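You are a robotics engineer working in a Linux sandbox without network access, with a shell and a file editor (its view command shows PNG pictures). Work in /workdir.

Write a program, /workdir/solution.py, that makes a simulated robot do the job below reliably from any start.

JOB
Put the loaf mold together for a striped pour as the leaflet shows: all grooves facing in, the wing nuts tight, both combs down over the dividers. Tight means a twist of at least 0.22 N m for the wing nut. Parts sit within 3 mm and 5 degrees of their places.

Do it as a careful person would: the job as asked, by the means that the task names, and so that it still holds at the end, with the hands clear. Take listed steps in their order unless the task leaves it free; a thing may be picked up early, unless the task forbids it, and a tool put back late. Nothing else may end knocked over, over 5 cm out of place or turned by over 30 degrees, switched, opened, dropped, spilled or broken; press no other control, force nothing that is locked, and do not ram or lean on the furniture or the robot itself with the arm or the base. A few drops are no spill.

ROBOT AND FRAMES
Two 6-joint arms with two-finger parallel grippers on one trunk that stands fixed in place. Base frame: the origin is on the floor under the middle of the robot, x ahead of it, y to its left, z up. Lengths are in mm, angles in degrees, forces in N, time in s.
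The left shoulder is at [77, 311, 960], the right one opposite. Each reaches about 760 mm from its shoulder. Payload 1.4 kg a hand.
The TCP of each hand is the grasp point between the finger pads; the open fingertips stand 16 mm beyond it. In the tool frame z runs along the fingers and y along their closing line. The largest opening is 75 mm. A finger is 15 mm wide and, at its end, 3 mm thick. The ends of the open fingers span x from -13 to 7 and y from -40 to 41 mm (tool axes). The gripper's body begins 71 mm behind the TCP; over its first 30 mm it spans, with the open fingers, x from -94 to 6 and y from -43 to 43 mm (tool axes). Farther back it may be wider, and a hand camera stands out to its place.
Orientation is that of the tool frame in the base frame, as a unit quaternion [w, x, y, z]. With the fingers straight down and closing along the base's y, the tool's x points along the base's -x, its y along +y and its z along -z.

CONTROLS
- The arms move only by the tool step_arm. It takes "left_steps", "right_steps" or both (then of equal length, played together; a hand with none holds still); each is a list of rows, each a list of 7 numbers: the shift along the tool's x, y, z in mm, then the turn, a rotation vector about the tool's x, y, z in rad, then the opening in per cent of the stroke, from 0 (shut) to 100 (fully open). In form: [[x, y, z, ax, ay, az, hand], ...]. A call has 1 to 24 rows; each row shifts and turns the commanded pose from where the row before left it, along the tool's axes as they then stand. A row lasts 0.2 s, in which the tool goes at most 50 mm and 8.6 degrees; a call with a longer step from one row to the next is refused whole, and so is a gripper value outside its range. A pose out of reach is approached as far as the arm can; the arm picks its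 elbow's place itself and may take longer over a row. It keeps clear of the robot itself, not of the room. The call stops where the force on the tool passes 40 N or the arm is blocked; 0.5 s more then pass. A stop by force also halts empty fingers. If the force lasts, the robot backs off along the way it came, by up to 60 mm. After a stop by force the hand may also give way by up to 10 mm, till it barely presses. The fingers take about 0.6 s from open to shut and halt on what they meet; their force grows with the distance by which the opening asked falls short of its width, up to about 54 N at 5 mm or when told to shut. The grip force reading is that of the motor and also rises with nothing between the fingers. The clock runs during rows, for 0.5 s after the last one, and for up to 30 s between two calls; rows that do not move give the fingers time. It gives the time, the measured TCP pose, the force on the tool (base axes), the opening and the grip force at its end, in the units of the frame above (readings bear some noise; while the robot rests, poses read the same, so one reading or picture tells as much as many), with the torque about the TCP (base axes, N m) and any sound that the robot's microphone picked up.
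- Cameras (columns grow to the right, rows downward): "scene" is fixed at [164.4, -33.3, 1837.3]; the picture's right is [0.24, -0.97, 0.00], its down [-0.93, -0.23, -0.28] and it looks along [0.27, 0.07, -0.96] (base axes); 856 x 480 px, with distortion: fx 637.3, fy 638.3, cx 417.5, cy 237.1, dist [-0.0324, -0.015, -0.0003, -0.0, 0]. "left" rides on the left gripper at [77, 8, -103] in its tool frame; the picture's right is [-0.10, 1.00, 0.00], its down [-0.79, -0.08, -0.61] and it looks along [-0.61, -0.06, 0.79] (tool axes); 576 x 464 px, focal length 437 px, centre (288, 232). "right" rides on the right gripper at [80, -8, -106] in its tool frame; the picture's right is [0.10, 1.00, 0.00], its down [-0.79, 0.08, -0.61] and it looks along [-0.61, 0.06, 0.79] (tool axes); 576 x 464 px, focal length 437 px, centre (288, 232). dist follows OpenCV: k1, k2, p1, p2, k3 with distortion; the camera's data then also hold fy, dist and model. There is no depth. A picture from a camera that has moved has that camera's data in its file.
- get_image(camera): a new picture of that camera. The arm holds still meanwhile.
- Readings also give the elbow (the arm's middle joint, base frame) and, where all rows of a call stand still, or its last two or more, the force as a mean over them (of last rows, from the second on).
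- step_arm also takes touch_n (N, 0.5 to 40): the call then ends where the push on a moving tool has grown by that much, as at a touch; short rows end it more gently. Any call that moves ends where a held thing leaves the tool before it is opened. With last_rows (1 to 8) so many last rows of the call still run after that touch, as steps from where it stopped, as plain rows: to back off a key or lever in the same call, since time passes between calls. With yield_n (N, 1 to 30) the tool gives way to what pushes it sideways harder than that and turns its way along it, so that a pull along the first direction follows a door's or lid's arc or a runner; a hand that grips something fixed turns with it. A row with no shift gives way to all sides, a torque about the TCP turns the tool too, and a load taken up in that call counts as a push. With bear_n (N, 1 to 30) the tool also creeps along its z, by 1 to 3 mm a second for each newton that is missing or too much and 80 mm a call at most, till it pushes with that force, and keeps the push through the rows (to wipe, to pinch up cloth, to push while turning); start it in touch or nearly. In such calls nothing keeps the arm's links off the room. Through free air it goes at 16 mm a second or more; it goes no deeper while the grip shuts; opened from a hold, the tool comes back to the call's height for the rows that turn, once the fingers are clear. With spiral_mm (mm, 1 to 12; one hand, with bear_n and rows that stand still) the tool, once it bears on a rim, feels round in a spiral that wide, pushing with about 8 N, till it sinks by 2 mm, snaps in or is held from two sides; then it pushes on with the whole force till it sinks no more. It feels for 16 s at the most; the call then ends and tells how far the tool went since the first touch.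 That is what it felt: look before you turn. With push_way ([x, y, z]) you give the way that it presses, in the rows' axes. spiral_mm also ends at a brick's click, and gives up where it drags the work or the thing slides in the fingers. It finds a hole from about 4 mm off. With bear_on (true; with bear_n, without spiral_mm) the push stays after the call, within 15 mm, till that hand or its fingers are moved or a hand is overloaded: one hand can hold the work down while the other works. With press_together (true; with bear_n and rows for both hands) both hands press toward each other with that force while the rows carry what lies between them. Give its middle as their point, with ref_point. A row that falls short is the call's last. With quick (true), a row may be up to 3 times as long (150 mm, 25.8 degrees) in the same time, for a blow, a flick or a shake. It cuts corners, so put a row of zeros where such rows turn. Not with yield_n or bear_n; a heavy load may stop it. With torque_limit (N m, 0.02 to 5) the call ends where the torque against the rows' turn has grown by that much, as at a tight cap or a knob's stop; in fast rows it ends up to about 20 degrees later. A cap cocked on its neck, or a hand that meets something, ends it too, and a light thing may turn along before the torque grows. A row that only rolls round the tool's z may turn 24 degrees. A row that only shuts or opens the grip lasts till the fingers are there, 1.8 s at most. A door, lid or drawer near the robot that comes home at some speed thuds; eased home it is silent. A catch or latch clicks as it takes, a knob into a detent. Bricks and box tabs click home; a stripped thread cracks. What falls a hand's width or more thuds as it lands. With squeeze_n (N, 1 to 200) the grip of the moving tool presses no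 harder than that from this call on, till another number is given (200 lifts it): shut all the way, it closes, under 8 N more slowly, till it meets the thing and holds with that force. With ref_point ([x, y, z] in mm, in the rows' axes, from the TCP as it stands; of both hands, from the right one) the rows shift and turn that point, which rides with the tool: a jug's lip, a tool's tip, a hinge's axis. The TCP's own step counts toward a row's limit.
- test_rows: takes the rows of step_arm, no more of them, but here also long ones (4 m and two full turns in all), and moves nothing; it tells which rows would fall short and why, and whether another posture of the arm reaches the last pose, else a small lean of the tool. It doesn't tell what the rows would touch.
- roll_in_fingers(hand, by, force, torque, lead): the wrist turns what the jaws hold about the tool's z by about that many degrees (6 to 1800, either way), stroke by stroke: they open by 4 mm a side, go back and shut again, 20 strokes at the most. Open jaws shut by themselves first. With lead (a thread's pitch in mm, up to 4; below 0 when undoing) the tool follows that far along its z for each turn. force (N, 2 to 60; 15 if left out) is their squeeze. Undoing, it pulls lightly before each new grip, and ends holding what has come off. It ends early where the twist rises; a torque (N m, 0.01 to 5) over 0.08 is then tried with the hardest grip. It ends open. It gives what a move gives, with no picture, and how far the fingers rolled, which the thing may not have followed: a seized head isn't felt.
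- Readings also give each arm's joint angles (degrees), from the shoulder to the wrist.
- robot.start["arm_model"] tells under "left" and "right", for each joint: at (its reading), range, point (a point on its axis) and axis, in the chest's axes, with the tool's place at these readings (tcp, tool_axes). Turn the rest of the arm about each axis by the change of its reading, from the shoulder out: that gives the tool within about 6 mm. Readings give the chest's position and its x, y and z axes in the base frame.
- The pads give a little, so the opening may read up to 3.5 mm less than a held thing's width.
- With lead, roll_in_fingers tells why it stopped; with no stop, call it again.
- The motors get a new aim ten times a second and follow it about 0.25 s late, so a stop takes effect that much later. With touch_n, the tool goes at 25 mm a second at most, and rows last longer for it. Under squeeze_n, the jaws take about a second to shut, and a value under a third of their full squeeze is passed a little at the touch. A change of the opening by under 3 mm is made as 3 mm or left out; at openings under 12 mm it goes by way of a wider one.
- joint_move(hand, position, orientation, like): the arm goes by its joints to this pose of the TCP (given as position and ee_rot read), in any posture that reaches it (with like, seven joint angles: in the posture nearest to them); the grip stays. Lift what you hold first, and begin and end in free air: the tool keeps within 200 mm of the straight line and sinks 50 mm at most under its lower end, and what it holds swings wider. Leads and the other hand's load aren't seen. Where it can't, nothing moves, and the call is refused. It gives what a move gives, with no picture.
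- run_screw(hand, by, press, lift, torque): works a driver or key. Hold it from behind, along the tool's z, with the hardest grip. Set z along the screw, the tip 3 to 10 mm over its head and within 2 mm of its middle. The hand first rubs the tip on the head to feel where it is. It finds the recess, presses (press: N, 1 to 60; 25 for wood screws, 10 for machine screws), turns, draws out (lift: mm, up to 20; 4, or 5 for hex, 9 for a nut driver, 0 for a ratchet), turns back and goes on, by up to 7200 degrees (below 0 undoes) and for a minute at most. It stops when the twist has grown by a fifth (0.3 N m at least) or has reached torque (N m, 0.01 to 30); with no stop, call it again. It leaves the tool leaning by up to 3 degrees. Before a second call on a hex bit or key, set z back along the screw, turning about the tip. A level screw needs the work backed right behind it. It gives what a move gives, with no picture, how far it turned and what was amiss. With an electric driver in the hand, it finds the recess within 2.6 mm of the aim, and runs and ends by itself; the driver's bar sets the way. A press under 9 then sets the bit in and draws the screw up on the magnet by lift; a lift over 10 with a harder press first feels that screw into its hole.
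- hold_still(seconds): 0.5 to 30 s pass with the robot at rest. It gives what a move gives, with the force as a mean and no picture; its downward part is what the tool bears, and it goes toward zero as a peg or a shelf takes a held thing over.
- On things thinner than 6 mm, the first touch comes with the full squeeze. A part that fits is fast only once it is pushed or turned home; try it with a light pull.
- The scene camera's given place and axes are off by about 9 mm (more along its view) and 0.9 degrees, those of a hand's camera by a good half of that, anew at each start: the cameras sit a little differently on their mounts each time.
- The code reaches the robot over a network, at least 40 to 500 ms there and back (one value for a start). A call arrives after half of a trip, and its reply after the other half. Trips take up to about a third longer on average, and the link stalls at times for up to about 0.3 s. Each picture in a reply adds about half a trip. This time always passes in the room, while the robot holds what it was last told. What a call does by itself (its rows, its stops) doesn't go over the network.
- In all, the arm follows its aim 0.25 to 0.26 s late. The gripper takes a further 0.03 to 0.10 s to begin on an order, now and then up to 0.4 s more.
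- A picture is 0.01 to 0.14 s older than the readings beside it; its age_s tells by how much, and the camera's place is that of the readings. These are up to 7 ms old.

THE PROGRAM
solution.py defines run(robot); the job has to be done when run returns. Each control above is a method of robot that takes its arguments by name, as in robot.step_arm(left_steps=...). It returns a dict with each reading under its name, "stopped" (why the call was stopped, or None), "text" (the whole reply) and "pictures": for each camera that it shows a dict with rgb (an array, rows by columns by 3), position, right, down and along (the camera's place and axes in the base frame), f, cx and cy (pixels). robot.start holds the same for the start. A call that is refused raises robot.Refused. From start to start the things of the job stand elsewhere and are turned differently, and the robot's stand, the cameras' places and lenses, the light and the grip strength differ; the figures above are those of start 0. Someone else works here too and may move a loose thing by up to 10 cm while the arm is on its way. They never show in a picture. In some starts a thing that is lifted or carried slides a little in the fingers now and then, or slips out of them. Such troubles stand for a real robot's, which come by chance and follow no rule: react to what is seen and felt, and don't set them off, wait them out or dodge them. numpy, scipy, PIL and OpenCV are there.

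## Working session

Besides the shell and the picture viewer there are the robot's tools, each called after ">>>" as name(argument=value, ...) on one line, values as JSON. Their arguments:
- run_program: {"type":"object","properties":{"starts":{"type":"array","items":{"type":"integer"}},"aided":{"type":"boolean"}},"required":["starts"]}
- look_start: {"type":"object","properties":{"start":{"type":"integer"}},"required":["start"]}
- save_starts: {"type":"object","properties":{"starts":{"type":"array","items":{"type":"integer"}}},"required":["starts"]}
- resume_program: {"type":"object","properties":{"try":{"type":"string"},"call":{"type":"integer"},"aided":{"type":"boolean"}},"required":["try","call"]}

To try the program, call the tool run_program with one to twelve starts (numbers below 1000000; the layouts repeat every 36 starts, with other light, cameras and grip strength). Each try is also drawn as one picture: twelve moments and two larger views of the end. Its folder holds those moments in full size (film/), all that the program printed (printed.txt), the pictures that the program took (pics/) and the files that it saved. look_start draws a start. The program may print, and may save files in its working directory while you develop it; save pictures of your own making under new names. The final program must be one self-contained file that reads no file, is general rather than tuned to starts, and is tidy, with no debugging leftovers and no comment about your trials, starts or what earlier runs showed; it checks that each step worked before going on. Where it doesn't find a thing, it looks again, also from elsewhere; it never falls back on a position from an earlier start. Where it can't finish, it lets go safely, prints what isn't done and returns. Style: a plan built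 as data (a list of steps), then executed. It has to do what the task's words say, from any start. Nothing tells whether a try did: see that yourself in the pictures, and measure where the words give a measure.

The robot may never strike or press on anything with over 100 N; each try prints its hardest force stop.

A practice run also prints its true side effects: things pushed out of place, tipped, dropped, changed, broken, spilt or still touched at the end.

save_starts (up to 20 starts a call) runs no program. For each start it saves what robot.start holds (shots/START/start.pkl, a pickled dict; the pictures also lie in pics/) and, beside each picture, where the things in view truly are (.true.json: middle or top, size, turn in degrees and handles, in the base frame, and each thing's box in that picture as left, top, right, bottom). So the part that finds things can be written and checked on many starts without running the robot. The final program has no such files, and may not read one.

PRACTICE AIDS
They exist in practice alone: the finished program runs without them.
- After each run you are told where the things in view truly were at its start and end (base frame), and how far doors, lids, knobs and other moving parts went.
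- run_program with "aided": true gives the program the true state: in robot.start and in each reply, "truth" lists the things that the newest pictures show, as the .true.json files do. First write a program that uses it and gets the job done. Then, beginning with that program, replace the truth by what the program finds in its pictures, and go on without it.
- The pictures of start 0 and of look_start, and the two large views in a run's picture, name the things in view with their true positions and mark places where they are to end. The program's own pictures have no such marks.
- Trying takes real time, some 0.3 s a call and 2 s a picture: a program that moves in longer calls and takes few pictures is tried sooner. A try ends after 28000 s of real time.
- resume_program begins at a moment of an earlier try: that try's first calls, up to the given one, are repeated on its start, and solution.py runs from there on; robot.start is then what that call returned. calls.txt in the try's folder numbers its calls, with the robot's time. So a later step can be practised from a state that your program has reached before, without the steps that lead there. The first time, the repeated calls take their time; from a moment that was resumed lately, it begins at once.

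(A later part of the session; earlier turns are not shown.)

```bash
cd /workdir; cat src/g_plan.py src/h_hands.py
```

```text
# ---------------------------------------------------------------- where the parts belong

class Seat:
    """A part's place on the base. The part starts to engage `entry` mm above it, in the parts of kind `guide`."""

    def __init__(self, name, kind, place, yaws, entry, guide=None):
        self.name, self.kind, self.entry, self.guide = name, kind, entry, guide
        self.poses = [frame(turn(Z, yaw), place) for yaw in yaws]
        self.place = np.array(place, float)


WALL_TOP = BASE_THICK + WALL_HIGH
WALL_SEATS = [Seat(f'long wall {n + 1}', 'wall', (0, j * STUD_Y, BASE_THICK), [90 - 90 * j], STUD_TOP - BASE_THICK)
              for n, j in enumerate(BOTH)]
PLATE_SEATS = [Seat(f'end plate {n + 1}', 'plate', (i * GROOVE_X, 0, BASE_THICK), [-90 * i], WALL_HIGH, 'wall')
               for n, i in enumerate(BOTH)]
NUT_SEATS = [Seat(f'wing nut {n + 1}', 'nut', (i * STUD_X, j * STUD_Y, STUD_TOP), range(0, 360, 15), 0)
             for n, (i, j) in enumerate([(-1, -1), (1, 1), (-1, 1), (1, -1)])]
DIVIDER_SEATS = [Seat(f'divider {n + 1}', 'divider', (0, k * LANE, BASE_THICK), [0, 180], WALL_HIGH, 'plate')
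                 for n, k in enumerate((0, -1, 1))]
COMB_SEATS = [Seat(f'comb {n + 1}', 'comb', (i * NOTCH_X, 0, WALL_TOP - NOTCH_DEEP), [90, -90], 23, 'wall')
              for n, i in enumerate(BOTH)]


# ---------------------------------------------------------------- ways to hold a part

FINGERTIP = np.array([[6.7, 0, TIP], [-4.5, 0, TIP], [-9.0, 0, 10.0]])
GRIP_DEPTH = {'wall': 28.0, 'plate': 26.0, 'divider': 24.0, 'comb': 11.5}
WING_SPAN, WING_TIPS = 35.0, np.array([0, 0, 13.5])
NUT_PAD = np.array([0.8, 0, 9])
LEANS = range(-44, 45, 4)
LIFT = 35.0


def upright(T):
    return T[2, 2] > 0.8


def pinch(point, down, across, lean, depth, pad, cant=0):
    """The tool frame that has the pad's point `pad` on the line down through `point`, and its tips `depth` below."""
    R = turn(np.cross(across, down), cant) @ turn(across, lean) @ axes_zy(down, across)
    T = frame(R, point - R @ pad)
    return shifted(T, down * (depth - ((apply(T, FINGERTIP) - point) @ down).max()))


class Grip:
    """The tool's frame in a part's frame, and the width between the pads."""

    def __init__(self, local, width, cost):
        self.local, self.width, self.cost = local, width, cost
        self.opening = min(STROKE, width + 13)


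def grips(kind, T, rough=False):
    """The ways to take hold of a part that rests at T; `rough` ones serve only to fetch it."""
    length, thickness, height = np.diff(SHAPES[kind].bounds, axis=0)[0]
    down = -T[2, :3]
    holds = []
    for cant in () if kind != 'nut' else (-20, -10, 0, 10, 20) if rough else (0,):
        dip = abs(math.sin(math.radians(cant)))
        holds.append((WING_TIPS, down, unit(X - down * down[0]), (10 if upright(T) else 7.4) - 17.5 * dip, NUT_PAD, cant, WING_SPAN, abs(cant) / 6))
        if rough and abs(down[2]) < 0.6:
            holds.append((HUB_HIGH / 2 * Z, down, unit(Z - down * down[2]), -1 - 3 * dip, NUT_PAD, cant, 11.5, abs(cant) / 6))
    for x in () if kind == 'nut' else length * np.array([-0.3, -0.15, 0, 0.15, 0.3] if rough else [0]):
        if upright(T):
            depth = GRIP_DEPTH[kind]
            holds.append(([x, 0, height], -Z, Y, depth, [-0.2 * depth, 0, TIP - 0.6 * depth], 0, thickness, abs(x) / 10))
        else:
            side, depth = np.sign(down[1]), thickness - 1.5
            holds.append(([x, -side * thickness / 2, height / 2], side * Y, Z, depth, [-0.1 * depth, 0, TIP - 0.5 * depth], 0, height, abs(x) / 10))
    found = [Grip(pinch(np.array(point), way, flip * across, lean, depth, pad, cant), width, cost + (lean / 35) ** 2)
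             for point, way, across, depth, pad, cant, width, cost in holds for lean in LEANS for flip in BOTH if width < STROKE]
    own = placed(SHAPES[kind].hull, np.eye(4))
    palm = gripper_shape(STROKE, np.array([80.0, 0, -106])).hull[2 * len(FINGER_SLABS):]
    return [grip for grip in found if separation(placed(palm, grip.local), own) > 4]


def strain(space, T, opening, rise):
    """How awkward it is to have the tool at T and to rise from there; infinite if it cannot be done."""
    tool = space.arm.tool
    q = tool.solve(T)
    spare = slack(q)
    if spare > 4:
        top = tool.solve(shifted(T, rise * Z))
        spare = min(spare, slack(top))
    if spare <= 4:
        return math.inf
    room = space.room(q, opening, None, 12)
    if room < 3 or space.room(top, opening, None, 12) < 6:
        return math.inf
    return 20 / spare + 12 / room


class Move:
    """One arm takes a part with one grip and lets it go at `pose`, from where it comes to `rest`."""

    def __init__(self, cost, arm, thing, grip, pose, rest=None):
        self.cost, self.arm, self.thing, self.grip, self.pose, self.rest = cost, arm, thing, grip, pose, rest


def cheapest(moves):
    return min((move for move in moves if move and move.cost < math.inf), key=lambda move: move.cost, default=None)


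class Planner:
    """Finds how a part gets to its seat: at once, or by way of places where it is set down and taken anew."""

    def __init__(self, cell, thing):
        self.cell, self.thing, self.kind = cell, thing, thing.kind
        self.spaces = {arm: cell.space(arm, [thing], alone=True).grazing() for arm in cell.arms.values()}
        self.obstacles = np.vstack([cell.obstacles([thing])] + cell.reserved)
        self.takes = self.ways_to_take(grips(self.kind, thing.T))

    def strain_at(self, arm, grip, T, rise=LIFT):
        return strain(self.spaces[arm], T @ grip.local, grip.opening, rise)

    def ways_to_take(self, choice):
        T = self.thing.T
        moves = [Move(grip.cost + self.strain_at(arm, grip, T) + self.cell.rng.uniform(0, self.thing.failures), arm, self.thing, grip, T)
                 for arm in self.spaces for grip in choice]
        return sorted((move for move in moves if move.cost < math.inf), key=lambda move: move.cost)

    def into_seat(self, arm, grip, seat, cost=0.0):
        """The easiest of a seat's poses for this grip; that pose is given in the base's frame."""
        base, steepness = self.cell.base.T, -grip.local[2, 2]
        return cheapest(Move(cost + 4 * (1 - steepness) + self.strain_at(arm, grip, base @ pose, seat.entry + 15), arm, self.thing, grip, pose)
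                        for pose in seat.poses if steepness > (0.78 if self.kind == 'nut' else 0.65))

    def direct(self, seat):
        return cheapest(self.into_seat(take.arm, take.grip, seat, take.cost) for take in self.takes)

    def free_place(self, attitude):
        """A random pose in this attitude on the table or on a board, and a cost for its nearness to things; or None."""
        table, shape, rng = self.cell.table, SHAPES[self.kind], self.cell.rng
        T = frame(turn(Z, rng.uniform(0, 360)) @ attitude, [*rng.uniform([max(table.near, 230), max(table.right, -520)], [600, 560]), 0])
        corners = apply(T, shape.corners)
        if table.inset(corners).min() < (22 if self.kind == 'nut' else 8):
            return None
        floor = TABLE + BOARD_THICK * any((np.abs(apply(inv(board.T), corners)[:, :2]) < board.shape.bounds[1, :2] - 6).all()
                                         for board in self.cell.all('board'))
        T[2, 3] = floor + (HUB_RADIUS if self.kind == 'nut' and not upright(T) else -corners[:, 2].min())
        room = separation(placed(shape.hull, T), self.obstacles[tops(self.obstacles) > floor + 4])
        return None if room < 14 else (T, 25 / room + np.linalg.norm(T[:2, 3] - self.cell.base.T[:2, 3]) / 400)

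    def set_down(self, take, rest):
        """The cheapest way to leave the part at `rest`. A nut that is let go tipped falls upright."""
        moves = []
        for tip in (-28, -18, 0, 18, 28) if self.kind == 'nut' and upright(rest) and not upright(take.pose) else (0,):
            pose = shifted(rest @ frame(turn(X, tip)), HUB_RADIUS * abs(math.sin(math.radians(tip))) * Z)
            steepness = -(pose @ take.grip.local)[2, 2]
            if steepness > 0.68:
                cost = take.cost + (tip / 22) ** 2 + 3 * (1 - steepness) + self.strain_at(take.arm, take.grip, pose)
                moves.append(Move(cost, take.arm, self.thing, take.grip, pose, rest))
        return cheapest(moves)

    def to_table(self, takes, attitude, onward):
        """The best move to a free place at which one of the `onward` moves can take over."""
        moves = []
        for _ in range(1500 if takes and onward else 0):
            rest, cost = self.free_place(attitude) or (None, math.inf)
            cost += first_finite(move.cost + self.strain_at(move.arm, move.grip, rest) for move in onward if rest is not None)
            move = cost < math.inf and next(filter(None, (self.set_down(take, rest) for take in takes)), None)
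            if move:
                move.cost += cost
                moves.append(move)
                if len(moves) == 30:
                    break
        return cheapest(moves)

    def regrip(self, seat):
        """Stand the part where it can be taken to its seat from."""
        onward = [self.into_seat(arm, grip, seat, grip.cost) for arm in self.spaces for grip in grips(self.kind, np.eye(4))[::3]]
        takes = [take for take in self.takes if -take.grip.local[2, 2] > 0.25]
        return self.to_table(takes, np.eye(3), sorted(filter(None, onward), key=lambda move: move.cost))

    def clear(self):
        """Move the part out of the way, if possible so that it stands ready."""
        onward = [Move(grip.cost, arm, self.thing, grip, None) for arm in self.spaces for grip in grips(self.kind, np.eye(4)) if grip.cost < 0.25]
        return self.to_table([take for take in self.takes if -take.grip.local[2, 2] > 0.25], np.eye(3), onward) or self.fetch()

    def fetch(self):
        """Bring the part, held anyhow, to an open place where it is easy to take from its top."""
        attitude = np.eye(3) if upright(self.thing.T) else self.thing.T[:3, :3]
        choice = grips(self.kind, frame(attitude))
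        if self.kind == 'nut':
            choice = [grip for grip in choice if -grip.local[2, 2] > 0.5]
        onward = [Move(grip.cost, arm, self.thing, grip, None) for arm in self.spaces for grip in choice]
        return self.to_table(self.ways_to_take(grips(self.kind, self.thing.T, rough=True))[:25], attitude, sorted(onward, key=lambda move: move.cost))


def first_finite(costs):
    return next((cost for cost in costs if cost < math.inf), math.inf)


# ---------------------------------------------------------------- handling

SQUEEZE = {'nut': 18, 'wings': 30, 'base': 20}
CLIP_HIGH = 30.0


class Lost(Trouble):
    """A thing is not where it was believed to be."""

    def __init__(self, thing):
        super().__init__(f'lost sight of a {thing.kind}')
        self.thing = thing


class Hands(Cell):
    """Reaching, watching, taking and putting down."""

    def mark_clips(self):
        """The clips that hold plates and dividers upright stay behind when these are taken."""
        self.clips = [placed(thing.shape.bounds[None] * [1, 1, 0] + [[-3, -8, 0], [3, 8, CLIP_HIGH]], thing.T)
                      for thing in self.all('plate') + self.all('divider')]

    def park(self, arm):
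        side = -SIDE[arm.hand]
        self.travel(arm, arm.tool.solve(frame(TOOL_DOWN, [270, 340 * side, 1030])))

    def reach(self, arm, T, opening=None, onward=(), without=()):
        """Travel to a true pose. The other arm makes way if it is near that pose or those that follow."""
        goals = [arm.tool.solve(pose) for pose in (T, *onward)]
        if min(map(slack, goals)) < 0:
            raise Trouble('a place is out of reach')
        other = self.other(arm)
        if min(separation(arm.boxes(q, opening), other.boxes()) for q in goals) < 30:
            self.park(other)
        try:
            self.travel(arm, goals[0], opening, without)
        except NoWay:
            self.park(other)
            self.travel(arm, goals[0], opening, without)

    def expect(self, arm, *things):
        """Look, and follow these things if they have shifted a little. Gives those that were seen."""
        view = self.picture(arm)
        matches = self.regard(view)
        for thing in things:
            for mm, degrees in ((3, 3), (9, 10)):
                if thing in matches and not matches[thing].good:
                    matches[thing] = self.follow(view, thing, thing.play(mm, degrees))
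        return [thing for thing in things if thing in matches and matches[thing].good]

    def follow(self, view, thing, S):
        """Fit a thing that may have moved by S; the belief changes only if it fits well."""
        before, solids = self.belief.P.copy(), self.solids(thing)
        self.belief.loosen(thing, S)
        found, take = self.belief.measure(view, thing, solids, Trace(view, thing.shape, thing.T, solids))
        found.good = found.support > 0.65 and found.surprise < 25
        note('   follow', thing.kind, round(found.support, 2), found.good and dT(thing.T, found.T))
        if found.good:
            take()
        else:
            self.belief.P = before
        return found

    def viewpoints(self, arm, point, count, keep_clear=(), distance=(150, 330), rise=(15, 75)):
        """Joint readings at which the arm's camera looks at a point."""
        space = Space(arm, np.vstack([self.space(arm).obstacles, *keep_clear]))
        home, mount, found = heading(shoulder(arm.hand) - point), inv(arm.camera.local), []
        for _ in range(count * 60):
            up = math.radians(self.rng.uniform(*rise))
            way = level(home + self.rng.normal(0, 60)) * math.cos(up) + Z * math.sin(up)
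            R = axes_zy(-way, X) @ turn(Z, self.rng.uniform(0, 360)) @ turn(X, -self.rng.uniform(3, 14))
            q = arm.tool.solve(frame(R, point + way * self.rng.uniform(*distance)) @ mount)
            if slack(q) > 5 and space.room(q, STROKE, None, 26) > 25:
                found.append(q)
                if len(found) == count:
                    break
        if space.room(arm.q, STROKE, None, 26) > 20:
            found.append(arm.q)
        return found

    def watch(self, arm, things, points, keep_clear=()):
        """Bring a free hand's camera to where it best tells how these things stand at these points."""
        others = [(gripper_shape(self.other(arm).gap), self.other(arm).T)]
        fingers, prior = gripper_shape(STROKE), np.linalg.inv(spread(2, 2))

        def doubt(q):
            T = arm.tool.place(q)
            arm.lens.camera, total = Thing('camera', T @ arm.camera.local), 0.0
            for thing in things:
                solids = others + [(fingers, T)] + [(t.shape, t.T) for t in self.things if t is not thing and t.parent]
                trace = Trace(arm.lens, thing.shape, thing.T, solids, 10.0)
                H = prior.copy()
                if trace.count:
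                    weight = trace.weight / (1 + 0.16 * np.bincount(trace.edge, trace.weight))[trace.edge]
                    H += (trace.J.T * weight) @ trace.J
                for p in apply(inv(thing.T), points):
                    A = adjoint(frame(None, -p))[:3]
                    total += np.trace(A @ np.linalg.solve(H, A.T))
            return total * (0.7 if q is arm.q else 1 + np.abs(q - arm.q).sum() / 1500)

        for q in sorted(self.viewpoints(arm, np.mean(points, 0), 24, keep_clear), key=doubt)[:4]:
            try:
                if q is not arm.q:
                    self.travel(arm, q, STROKE)
                return True
            except NoWay:
                continue
        return False

    def shut(self, arm, kind):
        if kind == 'nut':
            self.send({arm: [(arm.aim, 0.0)] * 8}, squeeze_n=6)
        self.send({arm: [(arm.aim, 0.0)] * 6}, squeeze_n=SQUEEZE.get(kind, 200))

    def attach(self, arm, thing, grip):
        """The pads have centred the part between them and, unless it is a nut, squared it."""
        local = inv(arm.T) @ thing.T
        if thing.kind != 'nut':
            across = local[:3, np.abs(local[1, :3]).argmax()]
            local = turned_about(local, rot(np.cross(across * np.sign(across[1]), Y)), 5 * Z)
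        local = shifted(local, -apply(local, apply(grip.local, NUT_PAD))[1] * Y)
        self.belief.put(thing, local, arm.tool, spread(0.1, 0.1))
        self.belief.loosen(thing, thing.play(1.5, 4 if thing.kind == 'nut' else 2))
        arm.held, thing.seat = thing, None
        arm.tool.load = KILOGRAMS[thing.kind]

    def detach(self, arm, T, parent, S):
        thing, arm.held, arm.tool.load = arm.held, None, 0.0
        self.belief.put(thing, T if parent is None else inv(parent.T) @ T, parent, S)

    def check_grip(self, arm, width):
        if abs(arm.gap - width + 0.5) > min(4.0, 0.75 * width):
            thing = arm.held
            self.detach(arm, thing.T, None, spread(20, 30))
            raise Lost(thing)

    def take(self, move):
        """Come down over a part, looking on the way, grip it and lift it."""
        arm, thing, grip = move.arm, move.thing, move.grip
        note('TAKE', thing.kind, arm.hand, thing.middle, 'lean', round(math.degrees(math.acos(-(thing.T @ grip.local)[2, 2]))), 'cost', round(move.cost, 1))

        def above(height):
            return shifted(thing.T @ grip.local, height * Z)

        start = next((h for h in (75, 55) if self.space(arm, alone=True).fits(above(h), grip.opening, 15)), LIFT)
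        self.reach(arm, above(start), grip.opening, [above(0)])
        if not self.expect(arm, thing):
            raise Lost(thing)
        for height in [LIFT - 10 * (thing.kind == 'nut')] * (start > LIFT) + [8, 0]:
            if self.slide(arm, above(height), 6.0, free=height > 0, touch_n=7) and apart(arm.T, above(height))[0] > 3:
                note('   blocked', height, dT(above(0), arm.T), feel(self, arm))
                self.slide(arm, above(start))
                raise Trouble(f'the hand is blocked over a {thing.kind}')
            if height:
                self.expect(arm, thing)
        note('   at grip', dT(above(0), arm.T))
        self.shut(arm, thing.kind)
        note('   shut', feel(self, arm))
        if abs(arm.gap - grip.width + 0.5) > min(4.0, 0.75 * grip.width):
            self.fingers(arm, grip.opening)
            self.belief.loosen(thing, thing.play(3, 10))
            self.slide(arm, shifted(arm.T, LIFT * Z))
            raise Trouble(f'missed the grip on a {thing.kind}')
        self.attach(arm, thing, grip)
        lift = next(h for h in (70, 55, 45, LIFT, 0) if slack(arm.tool.solve(shifted(arm.T, h * Z))) > 2)
        self.slide(arm, shifted(arm.T, lift * Z), 8.0)
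        note('   lifted', feel(self, arm))
        self.check_grip(arm, grip.width)
        self.expect(arm, thing)
        note('   in hand', dT(inv(grip.local), thing.local))

    def carry(self, arm, grip, T, onward=()):
        """Bring the held part to T and see how it now sits in the hand."""
        thing = arm.held
        try:
            self.reach(arm, T @ inv(thing.local), None, [pose @ inv(thing.local) for pose in onward])
        finally:
            self.check_grip(arm, grip.width)
        self.belief.loosen(thing, thing.play(0.7, 1))
        self.expect(arm, thing)

    def lower(self, arm, T, step=8.0, **options):
        """Move the held part straight to T."""
        return self.slide(arm, T @ inv(arm.held.local), step, **options)

    def let_go(self, arm, grip, T, parent, S):
        self.detach(arm, T, parent, S)
        self.go({arm: [arm.q]}, free=False)
        self.fingers(arm, grip.opening, squeeze_n=200)
        lift = next(h for h in (55, 45, LIFT, 25, 0) if slack(arm.tool.solve(shifted(arm.T, h * Z))) > 1)
        self.slide(arm, shifted(arm.T, lift * Z))

    def put_down(self, move):
        arm, thing = move.arm, move.thing
        note('PUT', thing.kind, move.rest[:3, 3])
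        self.carry(arm, move.grip, shifted(move.pose, LIFT * Z), [move.pose])
        self.lower(arm, shifted(move.pose, 5 * Z))
        self.lower(arm, shifted(move.pose, -2.0 * Z), 2.0, free=False)
        note('   down', dT(move.pose, thing.T), feel(self, arm))
        rest = shifted(move.rest, (thing.T - move.pose)[:3, 3] * [1, 1, 0])
        self.let_go(arm, move.grip, rest, None, spread(0.5, 0.5))
        self.belief.loosen(thing, thing.play(3, 10) if thing.kind == 'nut' else thing.play(1.5, 2))
        if not self.expect(arm, thing):
            raise Lost(thing)
```

```bash
cd /workdir; cat src/i_fitting.py src/j_nuts.py
```

```text
# ---------------------------------------------------------------- fitting the parts

def ends(shape, share=0.85):
    return np.array([share * shape.bounds[0, 0] * X, share * shape.bounds[1, 0] * X])


class Fitter(Hands):
    """Puts parts into their seats."""

    def seated(self, kind):
        return [thing for thing in self.all(kind) if thing.seat]

    def goal(self, seat, pose):
        """Where a part has to come down, given how the parts that guide it truly stand."""
        guides = self.seated(seat.guide)
        if guides:
            def offset(point, guide):
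                return (apply(guide.local @ inv(guide.nominal), point) - point) * [1, 1, 0]

            points = apply(pose, ends(SHAPES[seat.kind])) * [1, 1, 0] + WALL_TOP * Z
            a, b = (offset(p, min(guides, key=lambda guide: np.linalg.norm(guide.nominal[:3, 3] - p))) for p in points)
            shift, length = (a + b) / 2, pose[:3, 0]
            if seat.kind == 'comb':
                shift += length * (np.mean([offset(points.mean(0), divider) for divider in self.seated('divider')], 0) - shift) @ length
            pose = shifted(pose @ frame(rot(Z * ((b - a) @ pose[:3, 1]) / np.linalg.norm(points[1] - points[0]))), shift)
        return self.base.T @ pose

    def misfit(self, thing, goal):
        """The largest sideways miss of a part's lower ends, and their heights above the goal."""
        points = ends(thing.shape)
        d = apply(inv(goal) @ thing.T, points) - points
        return float(np.linalg.norm(d[:, :2], axis=1).max()), d[:, 2]

    def look_at_work(self, arm, both=True, thing=None):
        self.belief.loosen(self.base, self.base.play(0.15, 0.05))
        eyes, thing = (self.other(arm), arm) if both and self.watched else (arm,), thing or arm.held
        return any([thing in self.expect(eye, self.base, thing) for eye in eyes])

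    def line_up(self, arm, goal, height, tolerance):
        """Hold the part just above its goal and correct what the cameras show to be off."""
        for attempt in range(4):
            self.lower(arm, shifted(goal(), height * Z), 6.0)
            self.look_at_work(arm, attempt == 0)
            miss, heights = self.misfit(arm.held, goal())
            note('   line up', dT(goal(), arm.held.T), round(miss, 2))
            if miss < tolerance and abs(heights.mean() - height) < 2:
                break

    def stir(self, arm, T, radius, sink=0.0):
        """Lead the held part round T in a widening spiral, and back."""
        hand = T @ inv(arm.held.local)
        offsets = [radius * (k + 5) / 25 * level(50 * k) - sink * k / 20 * Z for k in range(21)] + [-sink * Z]
        waypoints = [arm.tool.solve(shifted(hand, d)) for d in offsets]
        if min(map(slack, waypoints)) < 0:
            raise Trouble('a seat is out of reach')
        self.go({arm: waypoints}, free=False)

    def engage(self, arm, goal, height):
        """Get the part's lower edge past this height."""
        for attempt in range(6):
            self.line_up(arm, goal, height + 3, 0.6)
            self.lower(arm, shifted(goal(), (height - 5) * Z), 2.0, free=False)
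            for radius in (2.5 + 0.4 * attempt, 4.0 + 0.6 * attempt, None):
                self.look_at_work(arm, False)
                heights = self.misfit(arm.held, goal())[1]
                note('   engage', dT(goal(), arm.held.T), heights - height, feel(self, arm))
                if heights.max() < height - 2.0:
                    return
                if radius:
                    self.stir(arm, shifted(goal(), (height - 4) * Z), radius, 2.0)
            self.belief.loosen(arm.held, arm.held.play(0.5, 1))
        raise Trouble(f'a {arm.held.kind} does not go in')

    def bring(self, move, seat, goal):
        """Hold the part over its seat, with the other hand's camera watching."""
        arm, thing = move.arm, move.thing
        self.carry(arm, move.grip, shifted(goal, (seat.entry + 15) * Z), [goal])
        keep_clear = [arm.boxes(arm.tool.solve(goal @ move.grip.local), move.grip.opening)]
        points = apply(shifted(goal, seat.entry * Z), ends(thing.shape))
        self.watched = self.watch(self.other(arm), [thing, *(self.seated(seat.guide) or [self.base])], points, keep_clear)
        self.look_at_work(arm)

    def insert(self, move, seat):
        arm, thing, grip = move.arm, move.thing, move.grip
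        note('INSERT', seat.name)

        def goal():
            return self.goal(seat, move.pose)

        self.bring(move, seat, goal())
        self.engage(arm, goal, seat.entry)
        self.sink(arm, goal)
        self.centre(arm, lambda: self.base.T @ move.pose @ frame(None, 0.5 * Y * (seat.kind == 'wall')))
        self.let_go(arm, grip, thing.T, self.base, spread([0.6, 0.6, 1.0], 0.5))
        thing.seat, thing.nominal = seat, move.pose
        self.look_at_work(arm, True, thing)
        note('   seated', dT(thing.nominal, thing.local))

    def sink(self, arm, goal):
        """Push the engaged part down to its seat, shaking it where it sticks."""
        for attempt in range(7):
            self.lower(arm, shifted(goal(), -2 * Z), 4.0, free=False, touch_n=12)
            self.look_at_work(arm, attempt > 0)
            heights = self.misfit(arm.held, goal())[1]
            note('   sunk', dT(goal(), arm.held.T), heights, feel(self, arm))
            if heights.mean() < 2.5:
                return
            self.stir(arm, shifted(goal(), max(heights.mean() - 8, -3) * Z), 2.5 + 0.6 * attempt, 3.0)
        raise Trouble(f'a {arm.held.kind} does not go down')

    def centre(self, arm, goal):
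        """Shift the part on its seat to the middle of its play."""
        push = np.zeros(3)
        for _ in range(4):
            off = (arm.held.middle - apply(goal(), arm.held.shape.middle)) * [1, 1, 0]
            note('   centre', off)
            if np.linalg.norm(off) < 0.8:
                break
            push = 0.6 * push - 0.7 * off
            self.lower(arm, shifted(goal(), push - 0.5 * Z), 2.0, free=False)
            self.look_at_work(arm, False)


# ---------------------------------------------------------------- the wing nuts

PITCH, THREAD = 1.0, STUD_TOP - WALL_TOP
WING_OPENING = 50.0
# The twist asked of a tight nut as the motors read it, their friction included.
TIGHT = 0.45
# Turned this far from the wing tips, the pads hold the hub and bear on the wings like a wrench.
ACROSS_HUB = 80


class Swing:
    """The half turn over which one arm can hold a nut on a stud by its wing tips.

    Rolls count counter-clockwise from the direction away from the shoulder. Far out, the hand leans about the tips."""

    def __init__(self, arm, stud, lean):
        self.arm, self.lean, self.away = arm, lean, heading(stud - shoulder(arm.hand))
        self.low, self.first, self.high, self.cost = -90, 90, 90, math.inf

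    def pose(self, foot, roll):
        """The tool frame for a nut whose hub stands at `foot`."""
        lean = -self.lean * math.cos(math.radians(roll))
        return pinch(foot + WING_TIPS, -Z, level(self.away + roll + 90), lean, 9.0, NUT_PAD)

    def roll_for(self, nut, offset):
        """The highest roll that puts the closing line `offset` degrees round from the wings."""
        top = self.high if offset else self.first + 8
        return top - (top + self.away + 90 - offset - heading(nut.T[:3, 0])) % 180

    def rate(self, space, stud):
        rolls, spare = np.arange(-115, 116, 5), []
        for roll in rolls:
            q = self.arm.tool.solve(self.pose(stud, roll))
            spare.append(slack(q) if slack(q) < 0 or roll % 15 else min(slack(q), space.room(q, WING_OPENING, None, 15)))
        windows = [min(spare[k - 38:k + 1]) for k in range(38, len(rolls))]
        best = int(np.argmax(windows))
        if windows[best] > 2:
            self.first, self.cost = rolls[38 + best] - 5, self.lean / 8 + 15 / windows[best]
            blocked = np.concatenate([[-120], rolls[np.array(spare) <= 2], [120]])
            self.low, self.high = blocked[blocked < self.first].max() + 5, blocked[blocked > self.first].min() - 5
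        return self


class NutRunner(Fitter):
    """Starts the nuts on their studs and turns them tight."""

    def swing(self, seat):
        stud, nuts = apply(self.base.T, seat.place), [nut for nut in self.all('nut') if nut.seat is seat]
        spaces = [self.space(arm, nuts, alone=True) for arm in self.arms.values()]
        return cheapest(Swing(space.arm, stud, lean).rate(space, stud) for space in spaces for lean in (0, 8, 16, 24))

    def on_stud(self, nut, seat, yaw, height, S):
        self.belief.put(nut, frame(turn(Z, yaw - heading(self.base.T[:3, 0])), seat.place + height * Z), self.base, S)
        nut.seat = seat

    def start_nut(self, move, seat):
        """Set the nut on the stud until it is seen to have centred itself on the thread."""
        arm, nut = move.arm, move.thing
        note('START', seat.name)

        def goal():
            return self.base.T @ move.pose @ frame(turn(Z, heading((inv(self.base.T @ move.pose) @ nut.T)[:3, 0])))

        self.bring(move, seat, self.base.T @ move.pose)
        for attempt in range(6):
            self.line_up(arm, goal, 3, 0.7)
            self.lower(arm, shifted(goal(), -3 * Z), 2.0, free=False)
            if attempt:
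                self.stir(arm, shifted(goal(), -3 * Z), 1.5 + 0.5 * attempt)
            self.check_grip(arm, move.grip.width)
            self.belief.loosen(nut, nut.play(0.5, 8))
            self.look_at_work(arm)
            note('   pressed', dT(self.base.T @ move.pose, nut.T), feel(self, arm))
            off = (inv(goal()) @ nut.T)[:3, 3]
            if np.linalg.norm(off[:2]) < 0.7 and off[2] < 0.2:
                yaw = heading(nut.T[:3, 0])
                self.let_go(arm, move.grip, nut.T, self.base, spread(1, 1))
                self.on_stud(nut, seat, yaw, -0.7, spread([0.15, 0.15, 0.6], [0.3, 0.3, 10]))
                if not self.look_at_work(arm, True, nut):
                    raise Lost(nut)
                note('   started', dT(move.pose, nut.local))
                return
        raise Trouble('a nut does not take on its thread')

    def twist_felt(self, arm):
        return float(np.array(self.reply[arm.hand + '_wrist_torque']) @ Z)

    def roll(self, swing, nut, start, end, step, lift=0.0, press=0.0, **options):
        """Lead the hand round the nut from one roll to another. Gives the reason for a stop, or None."""
        rolls = np.linspace(start, end, max(1, math.ceil(abs(end - start) / step)) + 1)[1:]
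        foot, arm = nut.T[:3, 3], swing.arm
        heights = [lift * math.sin(math.pi * (roll - start) / (end - start)) if lift else PITCH * (roll - start) / 360 - press for roll in rolls]
        return self.go({arm: [arm.tool.solve(swing.pose(foot + h * Z, roll)) for roll, h in zip(rolls, heights)]}, **options)

    def roll_of(self, swing):
        return wrap(heading(swing.arm.T[:3, 1]) - 90 - swing.away)

    def pinch_nut(self, swing, nut, offset, kind):
        """Shut the fingers on a nut, `offset` degrees round from its wing tips. Gives the roll at which that is."""
        arm, width = swing.arm, 2 * HUB_RADIUS if offset else WING_SPAN
        for attempt in range(6):
            roll = swing.roll_for(nut, offset)
            if abs(roll - self.roll_of(swing)) > 12:
                self.roll(swing, nut, self.roll_of(swing), roll, 7.5, 4.0, opening=WING_OPENING)
            else:
                self.slide(arm, swing.pose(nut.T[:3, 3], roll), opening=WING_OPENING)
            self.belief.loosen(self.base, self.base.play(0.2, 0.1))
            seen = self.expect(arm, self.base, nut)
            mm = apart(arm.T, swing.pose(nut.T[:3, 3], self.roll_of(swing)))[0]
            skew = wrap(heading(nut.T[:3, 0]) - heading(arm.T[:3, 1]) + offset, 180)
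            if (mm < 2.0 and abs(skew) < 9) or attempt >= 3:
                self.shut(arm, kind)
                note('   wings', nut in seen, round(mm, 1), 'skew', round(skew), 'height', round(nut.local[2, 3] - STUD_TOP, 2), 'roll', round(roll), 'gap', arm.gap)
                if abs(arm.gap - width) < 5:
                    return self.roll_of(swing)
                self.fingers(arm, WING_OPENING)
                self.belief.loosen(nut, spread([0, 0, 0.3], [0, 0, 25]))
        raise Trouble('cannot get hold of the wings of a nut')

    def release_nut(self, swing, nut, offset, start):
        arm, turned = swing.arm, start - self.roll_of(swing)
        self.on_stud(nut, nut.seat, heading(arm.T[:3, 1]) - offset, nut.local[2, 3] - STUD_TOP - PITCH * turned / 360,
                     spread([0.15, 0.15, 0.3], [0.3, 0.3, 8]))
        self.go({arm: [arm.q]}, free=False)
        self.fingers(arm, WING_OPENING, squeeze_n=200)

    def run_down(self, swing, nut):
        """Turn the nut by its wing tips, half a turn at a time, until it bears on the wall."""
        for _ in range(int(2 * THREAD / PITCH) + 10):
            roll = self.pinch_nut(swing, nut, 0, 'wings')
            left = nut.local[2, 3] - WALL_TOP
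            stopped = self.roll(swing, nut, roll, max(swing.low + 5, swing.first - 180), 7.5 if left > 1.5 else 4.0,
                                press=2.5 if left > THREAD - 2 else 0.5, free=False, torque_limit=0.25)
            note('   stroke', round(self.roll_of(swing)), feel(self, swing.arm))
            resists = stopped or self.twist_felt(swing.arm) > 0.16
            self.release_nut(swing, nut, 0, roll)
            if resists and left < 1.5:
                return
        raise Trouble('a nut does not run down its thread')

    def wrench(self, swing, nut, offset):
        """Wind the nut on in small steps. True once it bears the twist that counts as tight."""
        arm, tight = swing.arm, False
        if swing.roll_for(nut, offset) < swing.low + 15:
            return False
        start = self.pinch_nut(swing, nut, offset, 'wrench')
        while not tight and self.roll_of(swing) > max(swing.low, start - (90 if offset else 22)):
            aim = turned_about(arm.aim, turn(Z, -4), nut.T[:3, 3])
            if slack(inverse(arm.hand, aim)) < 0 or self.send({arm: [(aim, 0.0)] * 4}):
                break
            note('      wind', round(self.roll_of(swing), 1), feel(self, arm))
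            tight = self.twist_felt(arm) > TIGHT
        self.release_nut(swing, nut, offset - 10 if offset else 0, start)
        return tight

    def tighten(self, seat):
        nut, swing = next(nut for nut in self.all('nut') if nut.seat is seat), self.swing(seat)
        if swing is None:
            raise Trouble(f'{seat.name} cannot be turned from here')
        arm = swing.arm
        note('TIGHTEN', seat.name, arm.hand, swing.lean, swing.low, swing.first, swing.high)
        poses = [swing.pose(nut.T[:3, 3], roll) for roll in range(swing.low, swing.high, 30)]
        self.reach(arm, shifted(swing.pose(nut.T[:3, 3], swing.roll_for(nut, 0)), 22 * Z), WING_OPENING, poses)
        self.expect(arm, self.base, nut)
        for _ in range(3):
            self.run_down(swing, nut)
            if any(self.wrench(swing, nut, offset) for offset in (ACROSS_HUB, 0, ACROSS_HUB)):
                self.slide(arm, shifted(arm.T, 25 * Z))
                self.belief.loosen(self.base, self.base.play(1, 1))
                self.expect(arm, self.base, nut)
                note('   tight', round(nut.local[2, 3] - WALL_TOP, 2))
                return
        raise Trouble(f'{seat.name} does not get tight')
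```

```bash
cd /workdir; cat src/k_base.py src/l_survey.py
```

```text
# ---------------------------------------------------------------- drawing the base within reach

STUD_TOPS = np.array([seat.place for seat in NUT_SEATS])
TOW_OPENING = 30.0


def site_cost(T):
    """How awkward the work is with the base at T: its studs have to be near enough, yet clear of the robot."""
    studs = apply(T, STUD_TOPS)
    far = np.min([np.linalg.norm((studs - shoulder(hand))[:, :2], axis=1) for hand in SIDE], 0).max()
    askew = wrap(heading(T[:3, 0]) - 90, 180)
    return (max(0, far - 435) / 18) ** 2 + (max(0, 290 - studs[:, 0].min()) / 15) ** 2 + (askew / 75) ** 2


def stations(start, goal, step):
    mm, degrees = apart(start, goal)
    count = max(1, math.ceil((mm + 2.5 * degrees) / step))
    return [between(start, goal, k / count) for k in range(count + 1)]


class Tow:
    """One hand's hold on a stud. It keeps its bearing to the shoulder while the stud turns between the pads."""

    def __init__(self, arm, stud, roll, lean):
        self.arm, self.stud, self.roll, self.lean = arm, stud, roll, lean
        self.cost, self.boxes = (roll / 60) ** 2 + (lean / 30) ** 2, []

    def pose(self, base):
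        top = apply(base, self.stud)
        return pinch(top, -Z, level(heading(top - shoulder(self.arm.hand)) + self.roll + 90), -self.lean, 24.0, [-3, 0, 3])

    def rate(self, way, obstacles):
        """Note the arm's boxes for as much of the way as it can follow."""
        for base in way:
            space = Space(self.arm, np.vstack([obstacles, placed(SHAPES['base'].hull, base)]))
            cost = strain(space, self.pose(base), TOW_OPENING, 40.0)
            if cost == math.inf:
                break
            self.cost += cost / len(way)
            self.boxes.append(self.arm.boxes(self.arm.tool.solve(self.pose(base)), TOW_OPENING))
        return self


class BaseMover(NutRunner):
    """Slides the base, by two of its studs, to where both arms can work on it."""

    def choose_site(self):
        """The best place that the base can be slid to, and the loose parts that lie in the way."""
        base, slab = self.base, self.base.shape.hull[:1]
        loose = self.all('nut') + self.all('wall')
        fixed = self.obstacles([base] + loose)
        fixed = fixed[tops(fixed) > TABLE + 4]
        room = separation(placed(slab, base.T), fixed)
        middle = np.clip(np.mean([board.T[1, 3] for board in self.all('board')] or base.T[1, 3]), base.T[1, 3] - 100, base.T[1, 3] + 100)
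        sites = [frame(turn(Z, yaw) @ base.T[:3, :3], [x, middle + y, TABLE])
                 for x in range(330, 471, 10) for y in range(-60, 61, 10) for yaw in range(-90, 91, 6)]
        costs = [1 + site_cost(T) + np.dot(apart(base.T, T), [1 / 300, 1 / 100]) for T in sites]
        best = (site_cost(base.T), base.T, [])
        for k in np.argsort(costs):
            if costs[k] >= best[0]:
                break
            overhang = max(0, -self.table.inset(apply(sites[k], base.shape.corners)).min())
            if overhang > 28:
                continue
            swept = [placed(slab, T) for T in stations(base.T, sites[k], 30.0)]
            rooms = [separation(boxes, fixed) for boxes in swept]
            if rooms[-1] < 10 or min(rooms) < min(8, room - 2):
                continue
            in_way = [thing for thing in loose if separation(placed(thing.shape.hull, thing.T), np.vstack(swept[1:])) < 8]
            cost = costs[k] + (overhang / 15) ** 2 + 12 / rooms[-1] + sum(0.3 + 3 * thing.failures for thing in in_way)
            if cost < best[0]:
                best = (cost, sites[k], in_way)
        return best[1:]

    def choose_tows(self, site):
        """The two holds that get the base farthest toward the site, and where that is."""
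        way, obstacles = stations(self.base.T, site, 30.0), self.obstacles([self.base])
        left, right = ([Tow(arm, stud, roll, lean).rate(way, obstacles) for stud in STUD_TOPS
                        for roll in range(-60, 61, 20) for lean in range(0, 45, 11)] for arm in self.arms.values())
        for count in range(len(way), 1, -1):
            pairs = [(a, b) for a in left if len(a.boxes) >= count for b in right if len(b.boxes) >= count]
            for a, b in sorted(pairs, key=lambda pair: pair[0].cost + pair[1].cost):
                if np.abs(a.stud - b.stud).max() > 0 and all(separation(a.boxes[k], b.boxes[k]) > (20 if k else 34) for k in range(count)):
                    return (a, b), way[count - 1]
        raise Trouble('the base cannot be drawn nearer')

    def tow(self, site):
        base = self.base
        tows, goal = self.choose_tows(site)
        note('TOW', dT(base.T, site), dT(goal, site), [(t.stud[:2], t.roll, t.lean) for t in tows])
        for tow in tows:
            self.reach(tow.arm, shifted(tow.pose(base.T), 40 * Z), TOW_OPENING)
            if not self.expect(tow.arm, base):
                raise Lost(base)
        for height in (12, 0):
            self.go({tow.arm: self.line(tow.arm, shifted(tow.pose(base.T), height * Z)) for tow in tows}, free=height > 0, touch_n=10)
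            for tow in tows:
                self.expect(tow.arm, base)
        self.send({tow.arm: [(tow.arm.aim, 0.0)] * 6 for tow in tows}, squeeze_n=SQUEEZE['base'])
        held = [apply(inv(tow.arm.T) @ base.T, tow.stud) for tow in tows]

        def felt():
            a, b = (apply(tow.arm.T, point) for tow, point in zip(tows, held))
            R = turn(Z, heading(b - a) - heading(tows[1].stud - tows[0].stud))
            return frame(R, [*((a + b - R @ (tows[0].stud + tows[1].stud)) / 2)[:2], TABLE])

        if all(tow.arm.gap > 2 for tow in tows):
            way = stations(base.T, goal, 8.0)[1:]
            stopped = self.go({tow.arm: [tow.arm.tool.solve(tow.pose(T)) for T in way] for tow in tows}, free=False)
            note('   towed', dT(goal, felt()), *[feel(self, t.arm) for t in tows])
            beyond = [tow.arm.tool.solve(tow.pose(between(felt(), goal, 1.8))) for tow in tows]
            if not stopped and min(map(slack, beyond)) > 0 and np.dot(apart(felt(), goal), [1, 2.5]) < 60:
                self.go({tow.arm: [q] for tow, q in zip(tows, beyond)}, free=False)
            note('   towed', dT(goal, felt()), *[feel(self, t.arm) for t in tows])
            self.belief.put(base, felt(), None, spread([3, 3, 3], [0.3, 0.3, 2]))
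        self.go({tow.arm: [tow.arm.q] for tow in tows}, free=False)
        self.send({tow.arm: [(tow.arm.aim, TOW_OPENING)] * 4 for tow in tows}, squeeze_n=200)
        self.go({tow.arm: self.line(tow.arm, shifted(tow.arm.T, 40 * Z)) for tow in tows})
        if not any([self.expect(tow.arm, base) for tow in tows]):
            raise Lost(base)
        note('   base', dT(goal, base.T))

    def place_base(self):
        for _ in range(8):
            site, in_way = self.choose_site()
            if apart(site, self.base.T)[0] == 0 and not in_way:
                return
            self.reserved = [placed(self.base.shape.hull + [[-8, -8, 0], [8, 8, 0]], T) for T in stations(self.base.T, site, 30.0)]
            if not in_way:
                self.tow(site)
            for thing in in_way:
                move = Planner(self, thing).clear()
                if move is None:
                    thing.failures += 1
                    break
                self.take(move)
                self.put_down(move)
            self.reserved = []


# ---------------------------------------------------------------- finding the parts

STOCK = {'leaflet': 1, 'base': 1, 'board': 2, 'divider': 3, 'comb': 2, 'plate': 2, 'wall': 2, 'nut': 4}
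CUBE = np.array([[x, y, z] for x in BOTH for y in BOTH for z in BOTH], float)
# Nothing on the table reaches above the first box; the others hold the leaflet and the room's wall until they are seen.
UNSEEN = np.array([[[170, -900, 700], [1200, 900, 870]], [[520, -900, 700], [1200, 900, 1030]], [[-FAR, -900, 0], [1200, -485, 2000]]], float)


# The share of a thing that a picture has to show, and of that the share in its colour.
SHOWN = {'leaflet': 0.15, 'board': 0.35, 'nut': 0.7}
PRESENT = {'nut': 0.3, 'board': 0.5, 'leaflet': 0.5}


def flipped(kind, axis):
    return turned_about(np.eye(4), turn(axis, 180), SHAPES[kind].middle)


# The ways in which a part can fill the same box and yet differ.
FLIPS = {kind: [np.eye(4)] + [flipped(kind, axis) for axis in {'wall': (Z, X, Y), 'plate': (Z,), 'comb': (X,), 'nut': (X,)}.get(kind, ())] for kind in STOCK}


def first_doubt(kind, T):
    """How far a part may be from a guess at it; it may rest askew on the edge of a board."""
    height, tilt = {'base': (0.3, 0.1), 'board': (0.3, 0.1), 'leaflet': (2, 1.5), 'nut': (2, 10)}.get(kind, (3, 1.5))
    mm, yaw = (3, 14) if kind == 'nut' else (9, 4)
    return spread([mm, mm, height], [tilt, tilt, yaw], frame(T[:3, :3].T, SHAPES[kind].middle))


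def attitudes(kind):
    if kind == 'leaflet':
        return [turn(X, -27)]
    return [np.eye(3)] if kind in ('base', 'board') else [np.eye(3), turn(X, 90)]


def silhouette(view, rows):
    """The pixels that these boxes cover."""
    mask = np.zeros(view.size[::-1], np.uint8)
    for row in rows:
        corners = apply(inv(view.T), row[:3] + (CUBE * row[3:6]) @ row[6:].reshape(3, 3).T)
        if corners[:, 2].min() > 15:
            cv2.fillConvexPoly(mask, cv2.convexHull(view.pixels(corners).round().astype(np.int32)), 1)
    return mask


def cover(view, evidence, R, centres, half):
    """The evidence summed over the picture of a box, for many poses of it."""
    way = np.einsum('nji,nj->ni', R, view.T[:3, 3] - centres)
    area = 4 * half.prod() / half * np.abs(way) / np.linalg.norm(way, axis=1, keepdims=True) ** 3 * view.f.prod()
    k = np.arange(20)
    along, across = (k + 0.5) / 10 - 1, 2 * ((k * 0.382 + 0.2) % 1) - 1
    faces = np.array([[k ** 0, across, along], [along, k ** 0, across], [along, across, k ** 0]]).transpose(0, 2, 1) * half
    local = (faces * np.where(np.eye(3)[:, None], np.sign(way)[:, None, None], 1)).reshape(len(R), -1, 3)
    uv = view.project(centres[:, None] + local @ R.transpose(0, 2, 1))
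    return ((lookup(evidence, uv) * view.inside(uv)).reshape(len(R), 3, -1).mean(-1) * area).sum(-1)


def propose(view, evidence, kind, attitude, floor, rng, count):
    """Scores and poses at which a resting part covers the most of its colour and leaves the least around it."""
    box = SHAPES[kind].boxes[0] if kind == 'base' else SHAPES[kind].bounds
    half, v, u = (box[1] - box[0]) / 2, *np.nonzero(evidence[::2, ::2] > 0.5)
    if len(u) < 12:
        return []
    rise = np.abs(attitude[2]) @ half
    rim = np.minimum(half[0] / 4, 12 * X + 6 * (np.abs(attitude[2]) < 0.9))

    def poses(x):
        return Rotation.from_euler('z', x[:, 2:]).as_matrix() @ attitude, np.column_stack([x[:, :2], floor(x[:, :2]) + rise])

    def score(x):
        return 2 * cover(view, evidence, *poses(x), half) - cover(view, evidence, *poses(x), half + rim)

    pick, x = rng.integers(len(u), size=4000), rng.uniform(0, math.pi, (4000, 3))
    inside = np.einsum('nij,nj->ni', poses(x)[0], rng.uniform(-0.8, 0.8, (4000, 3)) * half)
    x[:, :2] = (view.on_level(2 * np.column_stack([u, v])[pick], TABLE + rise + inside[:, 2:]) - inside)[:, :2]
    for keep, size in ((300, 0.16), (200, 0.1), (120, 0.06), (80, 0.04), (50, 0.025), (30, 0.015), (count, 0)):
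        scores = score(x)
        order = np.argsort(-scores)
        cells = np.floor(x[order] / [0.3 * half[0], 0.3 * half[0], 0.3])
        order = order[np.sort(np.unique(cells, axis=0, return_index=True)[1])][:keep]
        x, scores = x[order], scores[order]
        if size:
            steps = rng.normal(size=(12, len(x), 3)) * [half[0], half[0], 1.2] * size * rng.uniform(0.2, 1, (12, len(x), 1))
            x = np.vstack([x, *(x + steps)])
    return [(s, frame(R, centre - R @ box.mean(0))) for s, R, centre in zip(scores, *poses(x)) if s > 0]


class Surveyor(BaseMover):
    """Looks over the table until every part has been found."""

    def missing(self):
        return [kind for kind, count in STOCK.items() if len(self.all(kind)) < count]

    def floor(self, xy):
        """The height of the table or the board under these places."""
        z = np.full(len(xy), TABLE)
        for board in self.all('board'):
            inside = (np.abs((xy - board.T[:2, 3]) @ board.T[:2, :2]) < board.shape.bounds[1, :2]).all(1)
            z[inside] = TABLE + BOARD_THICK
        return z

    def robot_mask(self, arm, view):
        own = placed(arm.hull(arm.gap)[:2 * len(FINGER_SLABS) + 1], arm.T)
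        return cv2.dilate(silhouette(view, np.vstack([own, self.other(arm).boxes(), placed(STAND, np.eye(4))])), np.ones((7, 7)))

    def detect(self, view, hidden, kind):
        """Add one more thing of this kind if the view shows one."""
        shape, solids = SHAPES[kind], self.solids()
        evidence = self.evidence(view, hidden, kind)
        guesses = [guess for attitude in attitudes(kind) for guess in propose(view, evidence, kind, attitude, self.floor, self.rng, 12 if kind == 'nut' else 4)]
        guesses = [T for score, T in guesses if score > 0.35 * max(s for s, _ in guesses)]
        thing, best = self.add(Thing(kind, np.eye(4)), np.eye(6)), None
        for T in guesses:
            for pose in [T @ flip for flip in FLIPS[kind] if not upright(T) or upright(T @ flip)]:
                self.belief.put(thing, pose, None, first_doubt(kind, pose))
                trace = Trace(view, shape, pose, solids)
                if trace.seen < 14 or presence(view, shape, pose, solids)[1] < SHOWN.get(kind, 0.5):
                    continue
                found = self.belief.measure(view, thing, solids, trace)[0]
                merit = found.seen * (found.support - 0.45)
                if found.support > 0.66 and merit > (best[0] if best else 0) and self.plausible(view, thing, found, solids):
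                    best = merit, pose, found.T
        if best is None:
            self.forget(thing)
            return False
        self.belief.put(thing, best[1], None, first_doubt(kind, best[1]))
        found, take = self.belief.measure(view, thing, solids, Trace(view, shape, best[1], solids))
        take()
        thing.sightings = 1
        note('   found', kind, thing.middle, round(heading(thing.T[:3, 0])), round(thing.T[2, 2], 2), round(found.support, 2), round(found.seen))
        return True

    def evidence(self, view, hidden, kind):
        """Per pixel, how much speaks for an unknown thing of this kind, and how much against."""
        share, colour = view.share, SHAPES[kind].colour
        ground = share['wood'] + (0 if kind == 'board' else share['blue'])
        own = 1 - ground if kind == 'nut' else share['metal' if colour == 'white' else colour]
        known = [placed(t.shape.hull, t.T) for t in self.things if t.kind != 'board' or kind == 'board']
        taken = hidden | cv2.dilate(silhouette(view, np.vstack([np.zeros((0, 15)), *known])), np.ones((5, 5)))
        if colour in ('white', 'metal'):
            v, u = np.mgrid[:view.size[1], :view.size[0]]
            taken |= self.table.inset(view.on_level(np.stack([u, v], -1), TABLE)) < 0
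        return np.float32((own - ground * (0.5 if kind == 'nut' else 1)) * (1 - taken))

    def plausible(self, view, thing, found, solids):
        """The fit pins the thing down, covers its colour, and leaves it clear of everything else."""
        shape, T = thing.shape, found.T
        doubt = np.linalg.inv(found.information + np.linalg.inv(first_doubt(thing.kind, T)))
        others = [placed(t.shape.hull[:1], t.T) for t in self.things if t is not thing and (t.kind == 'board') == (thing.kind == 'board')]
        colour, shown = presence(view, shape, T, solids)
        return (found.surprise < 40 and np.trace(doubt[:3, :3]) < 40 and shown > SHOWN.get(thing.kind, 0.5) and colour > PRESENT.get(thing.kind, 0.65)
                and (not others or separation(placed(shape.hull[:1], T), np.vstack(others)) > -4))

    def scan(self, arm):
        """Take a picture, add what is new in it, and note which part of the table it shows."""
        view = self.picture(arm)
        if len(arm.casts) < 4:
            self.check_mount(arm, view)
        for thing, found in self.regard(view).items():
            thing.sightings += found.good
            thing.misses = 0 if found.good else thing.misses + (found.seen > 20)
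            if thing.misses >= min(2, thing.sightings) and not thing.parent:
                note('   dropped', thing.kind, thing.middle)
                self.forget(thing)
        hidden = self.robot_mask(arm, view)
        for kind in self.missing():
            while kind in self.missing() and self.detect(view, hidden, kind):
                pass
        hidden |= silhouette(view, np.vstack([np.zeros((0, 15))] + [placed(t.shape.hull, t.T) for t in self.things if t.kind != 'board']))
        self.table.add(view, 3.0 * (1 - hidden))
        return view, hidden

    def search(self, around=None, views=16):
        """Look from one place after another at what has been seen least, until nothing is missing."""
        x, y = np.meshgrid(np.arange(170, 720, 25), np.arange(-600, 720, 25))
        spots = np.column_stack([x.ravel(), y.ravel(), np.full(x.size, TABLE + 5)])
        wanted = np.ones(len(spots)) if around is None else 0.01 + np.exp(-(np.linalg.norm(spots - around, axis=1) / 130) ** 2)
        for _ in range(views):
            self.unseen = placed(UNSEEN[[True, not self.all('leaflet'), around is None]], np.eye(4))
            weights = wanted * (self.table.inset(spots) > -60)
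            point = spots[self.rng.choice(len(spots), 6, p=weights ** 3 / (weights ** 3).sum())]
            options = [(self.coverage(arm, q, spots) @ weights, arm, q) for arm in self.arms.values() if not arm.held for p in point
                       for q in self.viewpoints(arm, p, 3, distance=(330, 460), rise=(52, 88)) if q is not arm.q]
            for _, arm, q in sorted(options, key=lambda option: -option[0]):
                try:
                    self.travel(arm, q, STROKE)
                except NoWay:
                    continue
                view, hidden = self.scan(arm)
                wanted *= 1 - 0.75 * self.coverage(arm, arm.q, spots)
                break
            if not self.missing():
                break
        self.unseen = np.zeros((0, 15))

    def coverage(self, arm, q, spots):
        """How well the arm's camera would show each spot from these joint readings."""
        T = arm.tool.place(q)
        arm.lens.camera = Thing('camera', T @ arm.camera.local)
        eye = arm.lens.T[:3, 3]
        solids = [(gripper_shape(STROKE), T)] + [(t.shape, t.T) for t in self.things if t.kind not in ('board', 'nut')]
        shown = arm.lens.shows(spots, 20) & ~sight(spots, eye, solids)[0]
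        return shown * np.minimum(1, (440 / np.linalg.norm(spots - eye, axis=1)) ** 3)
```

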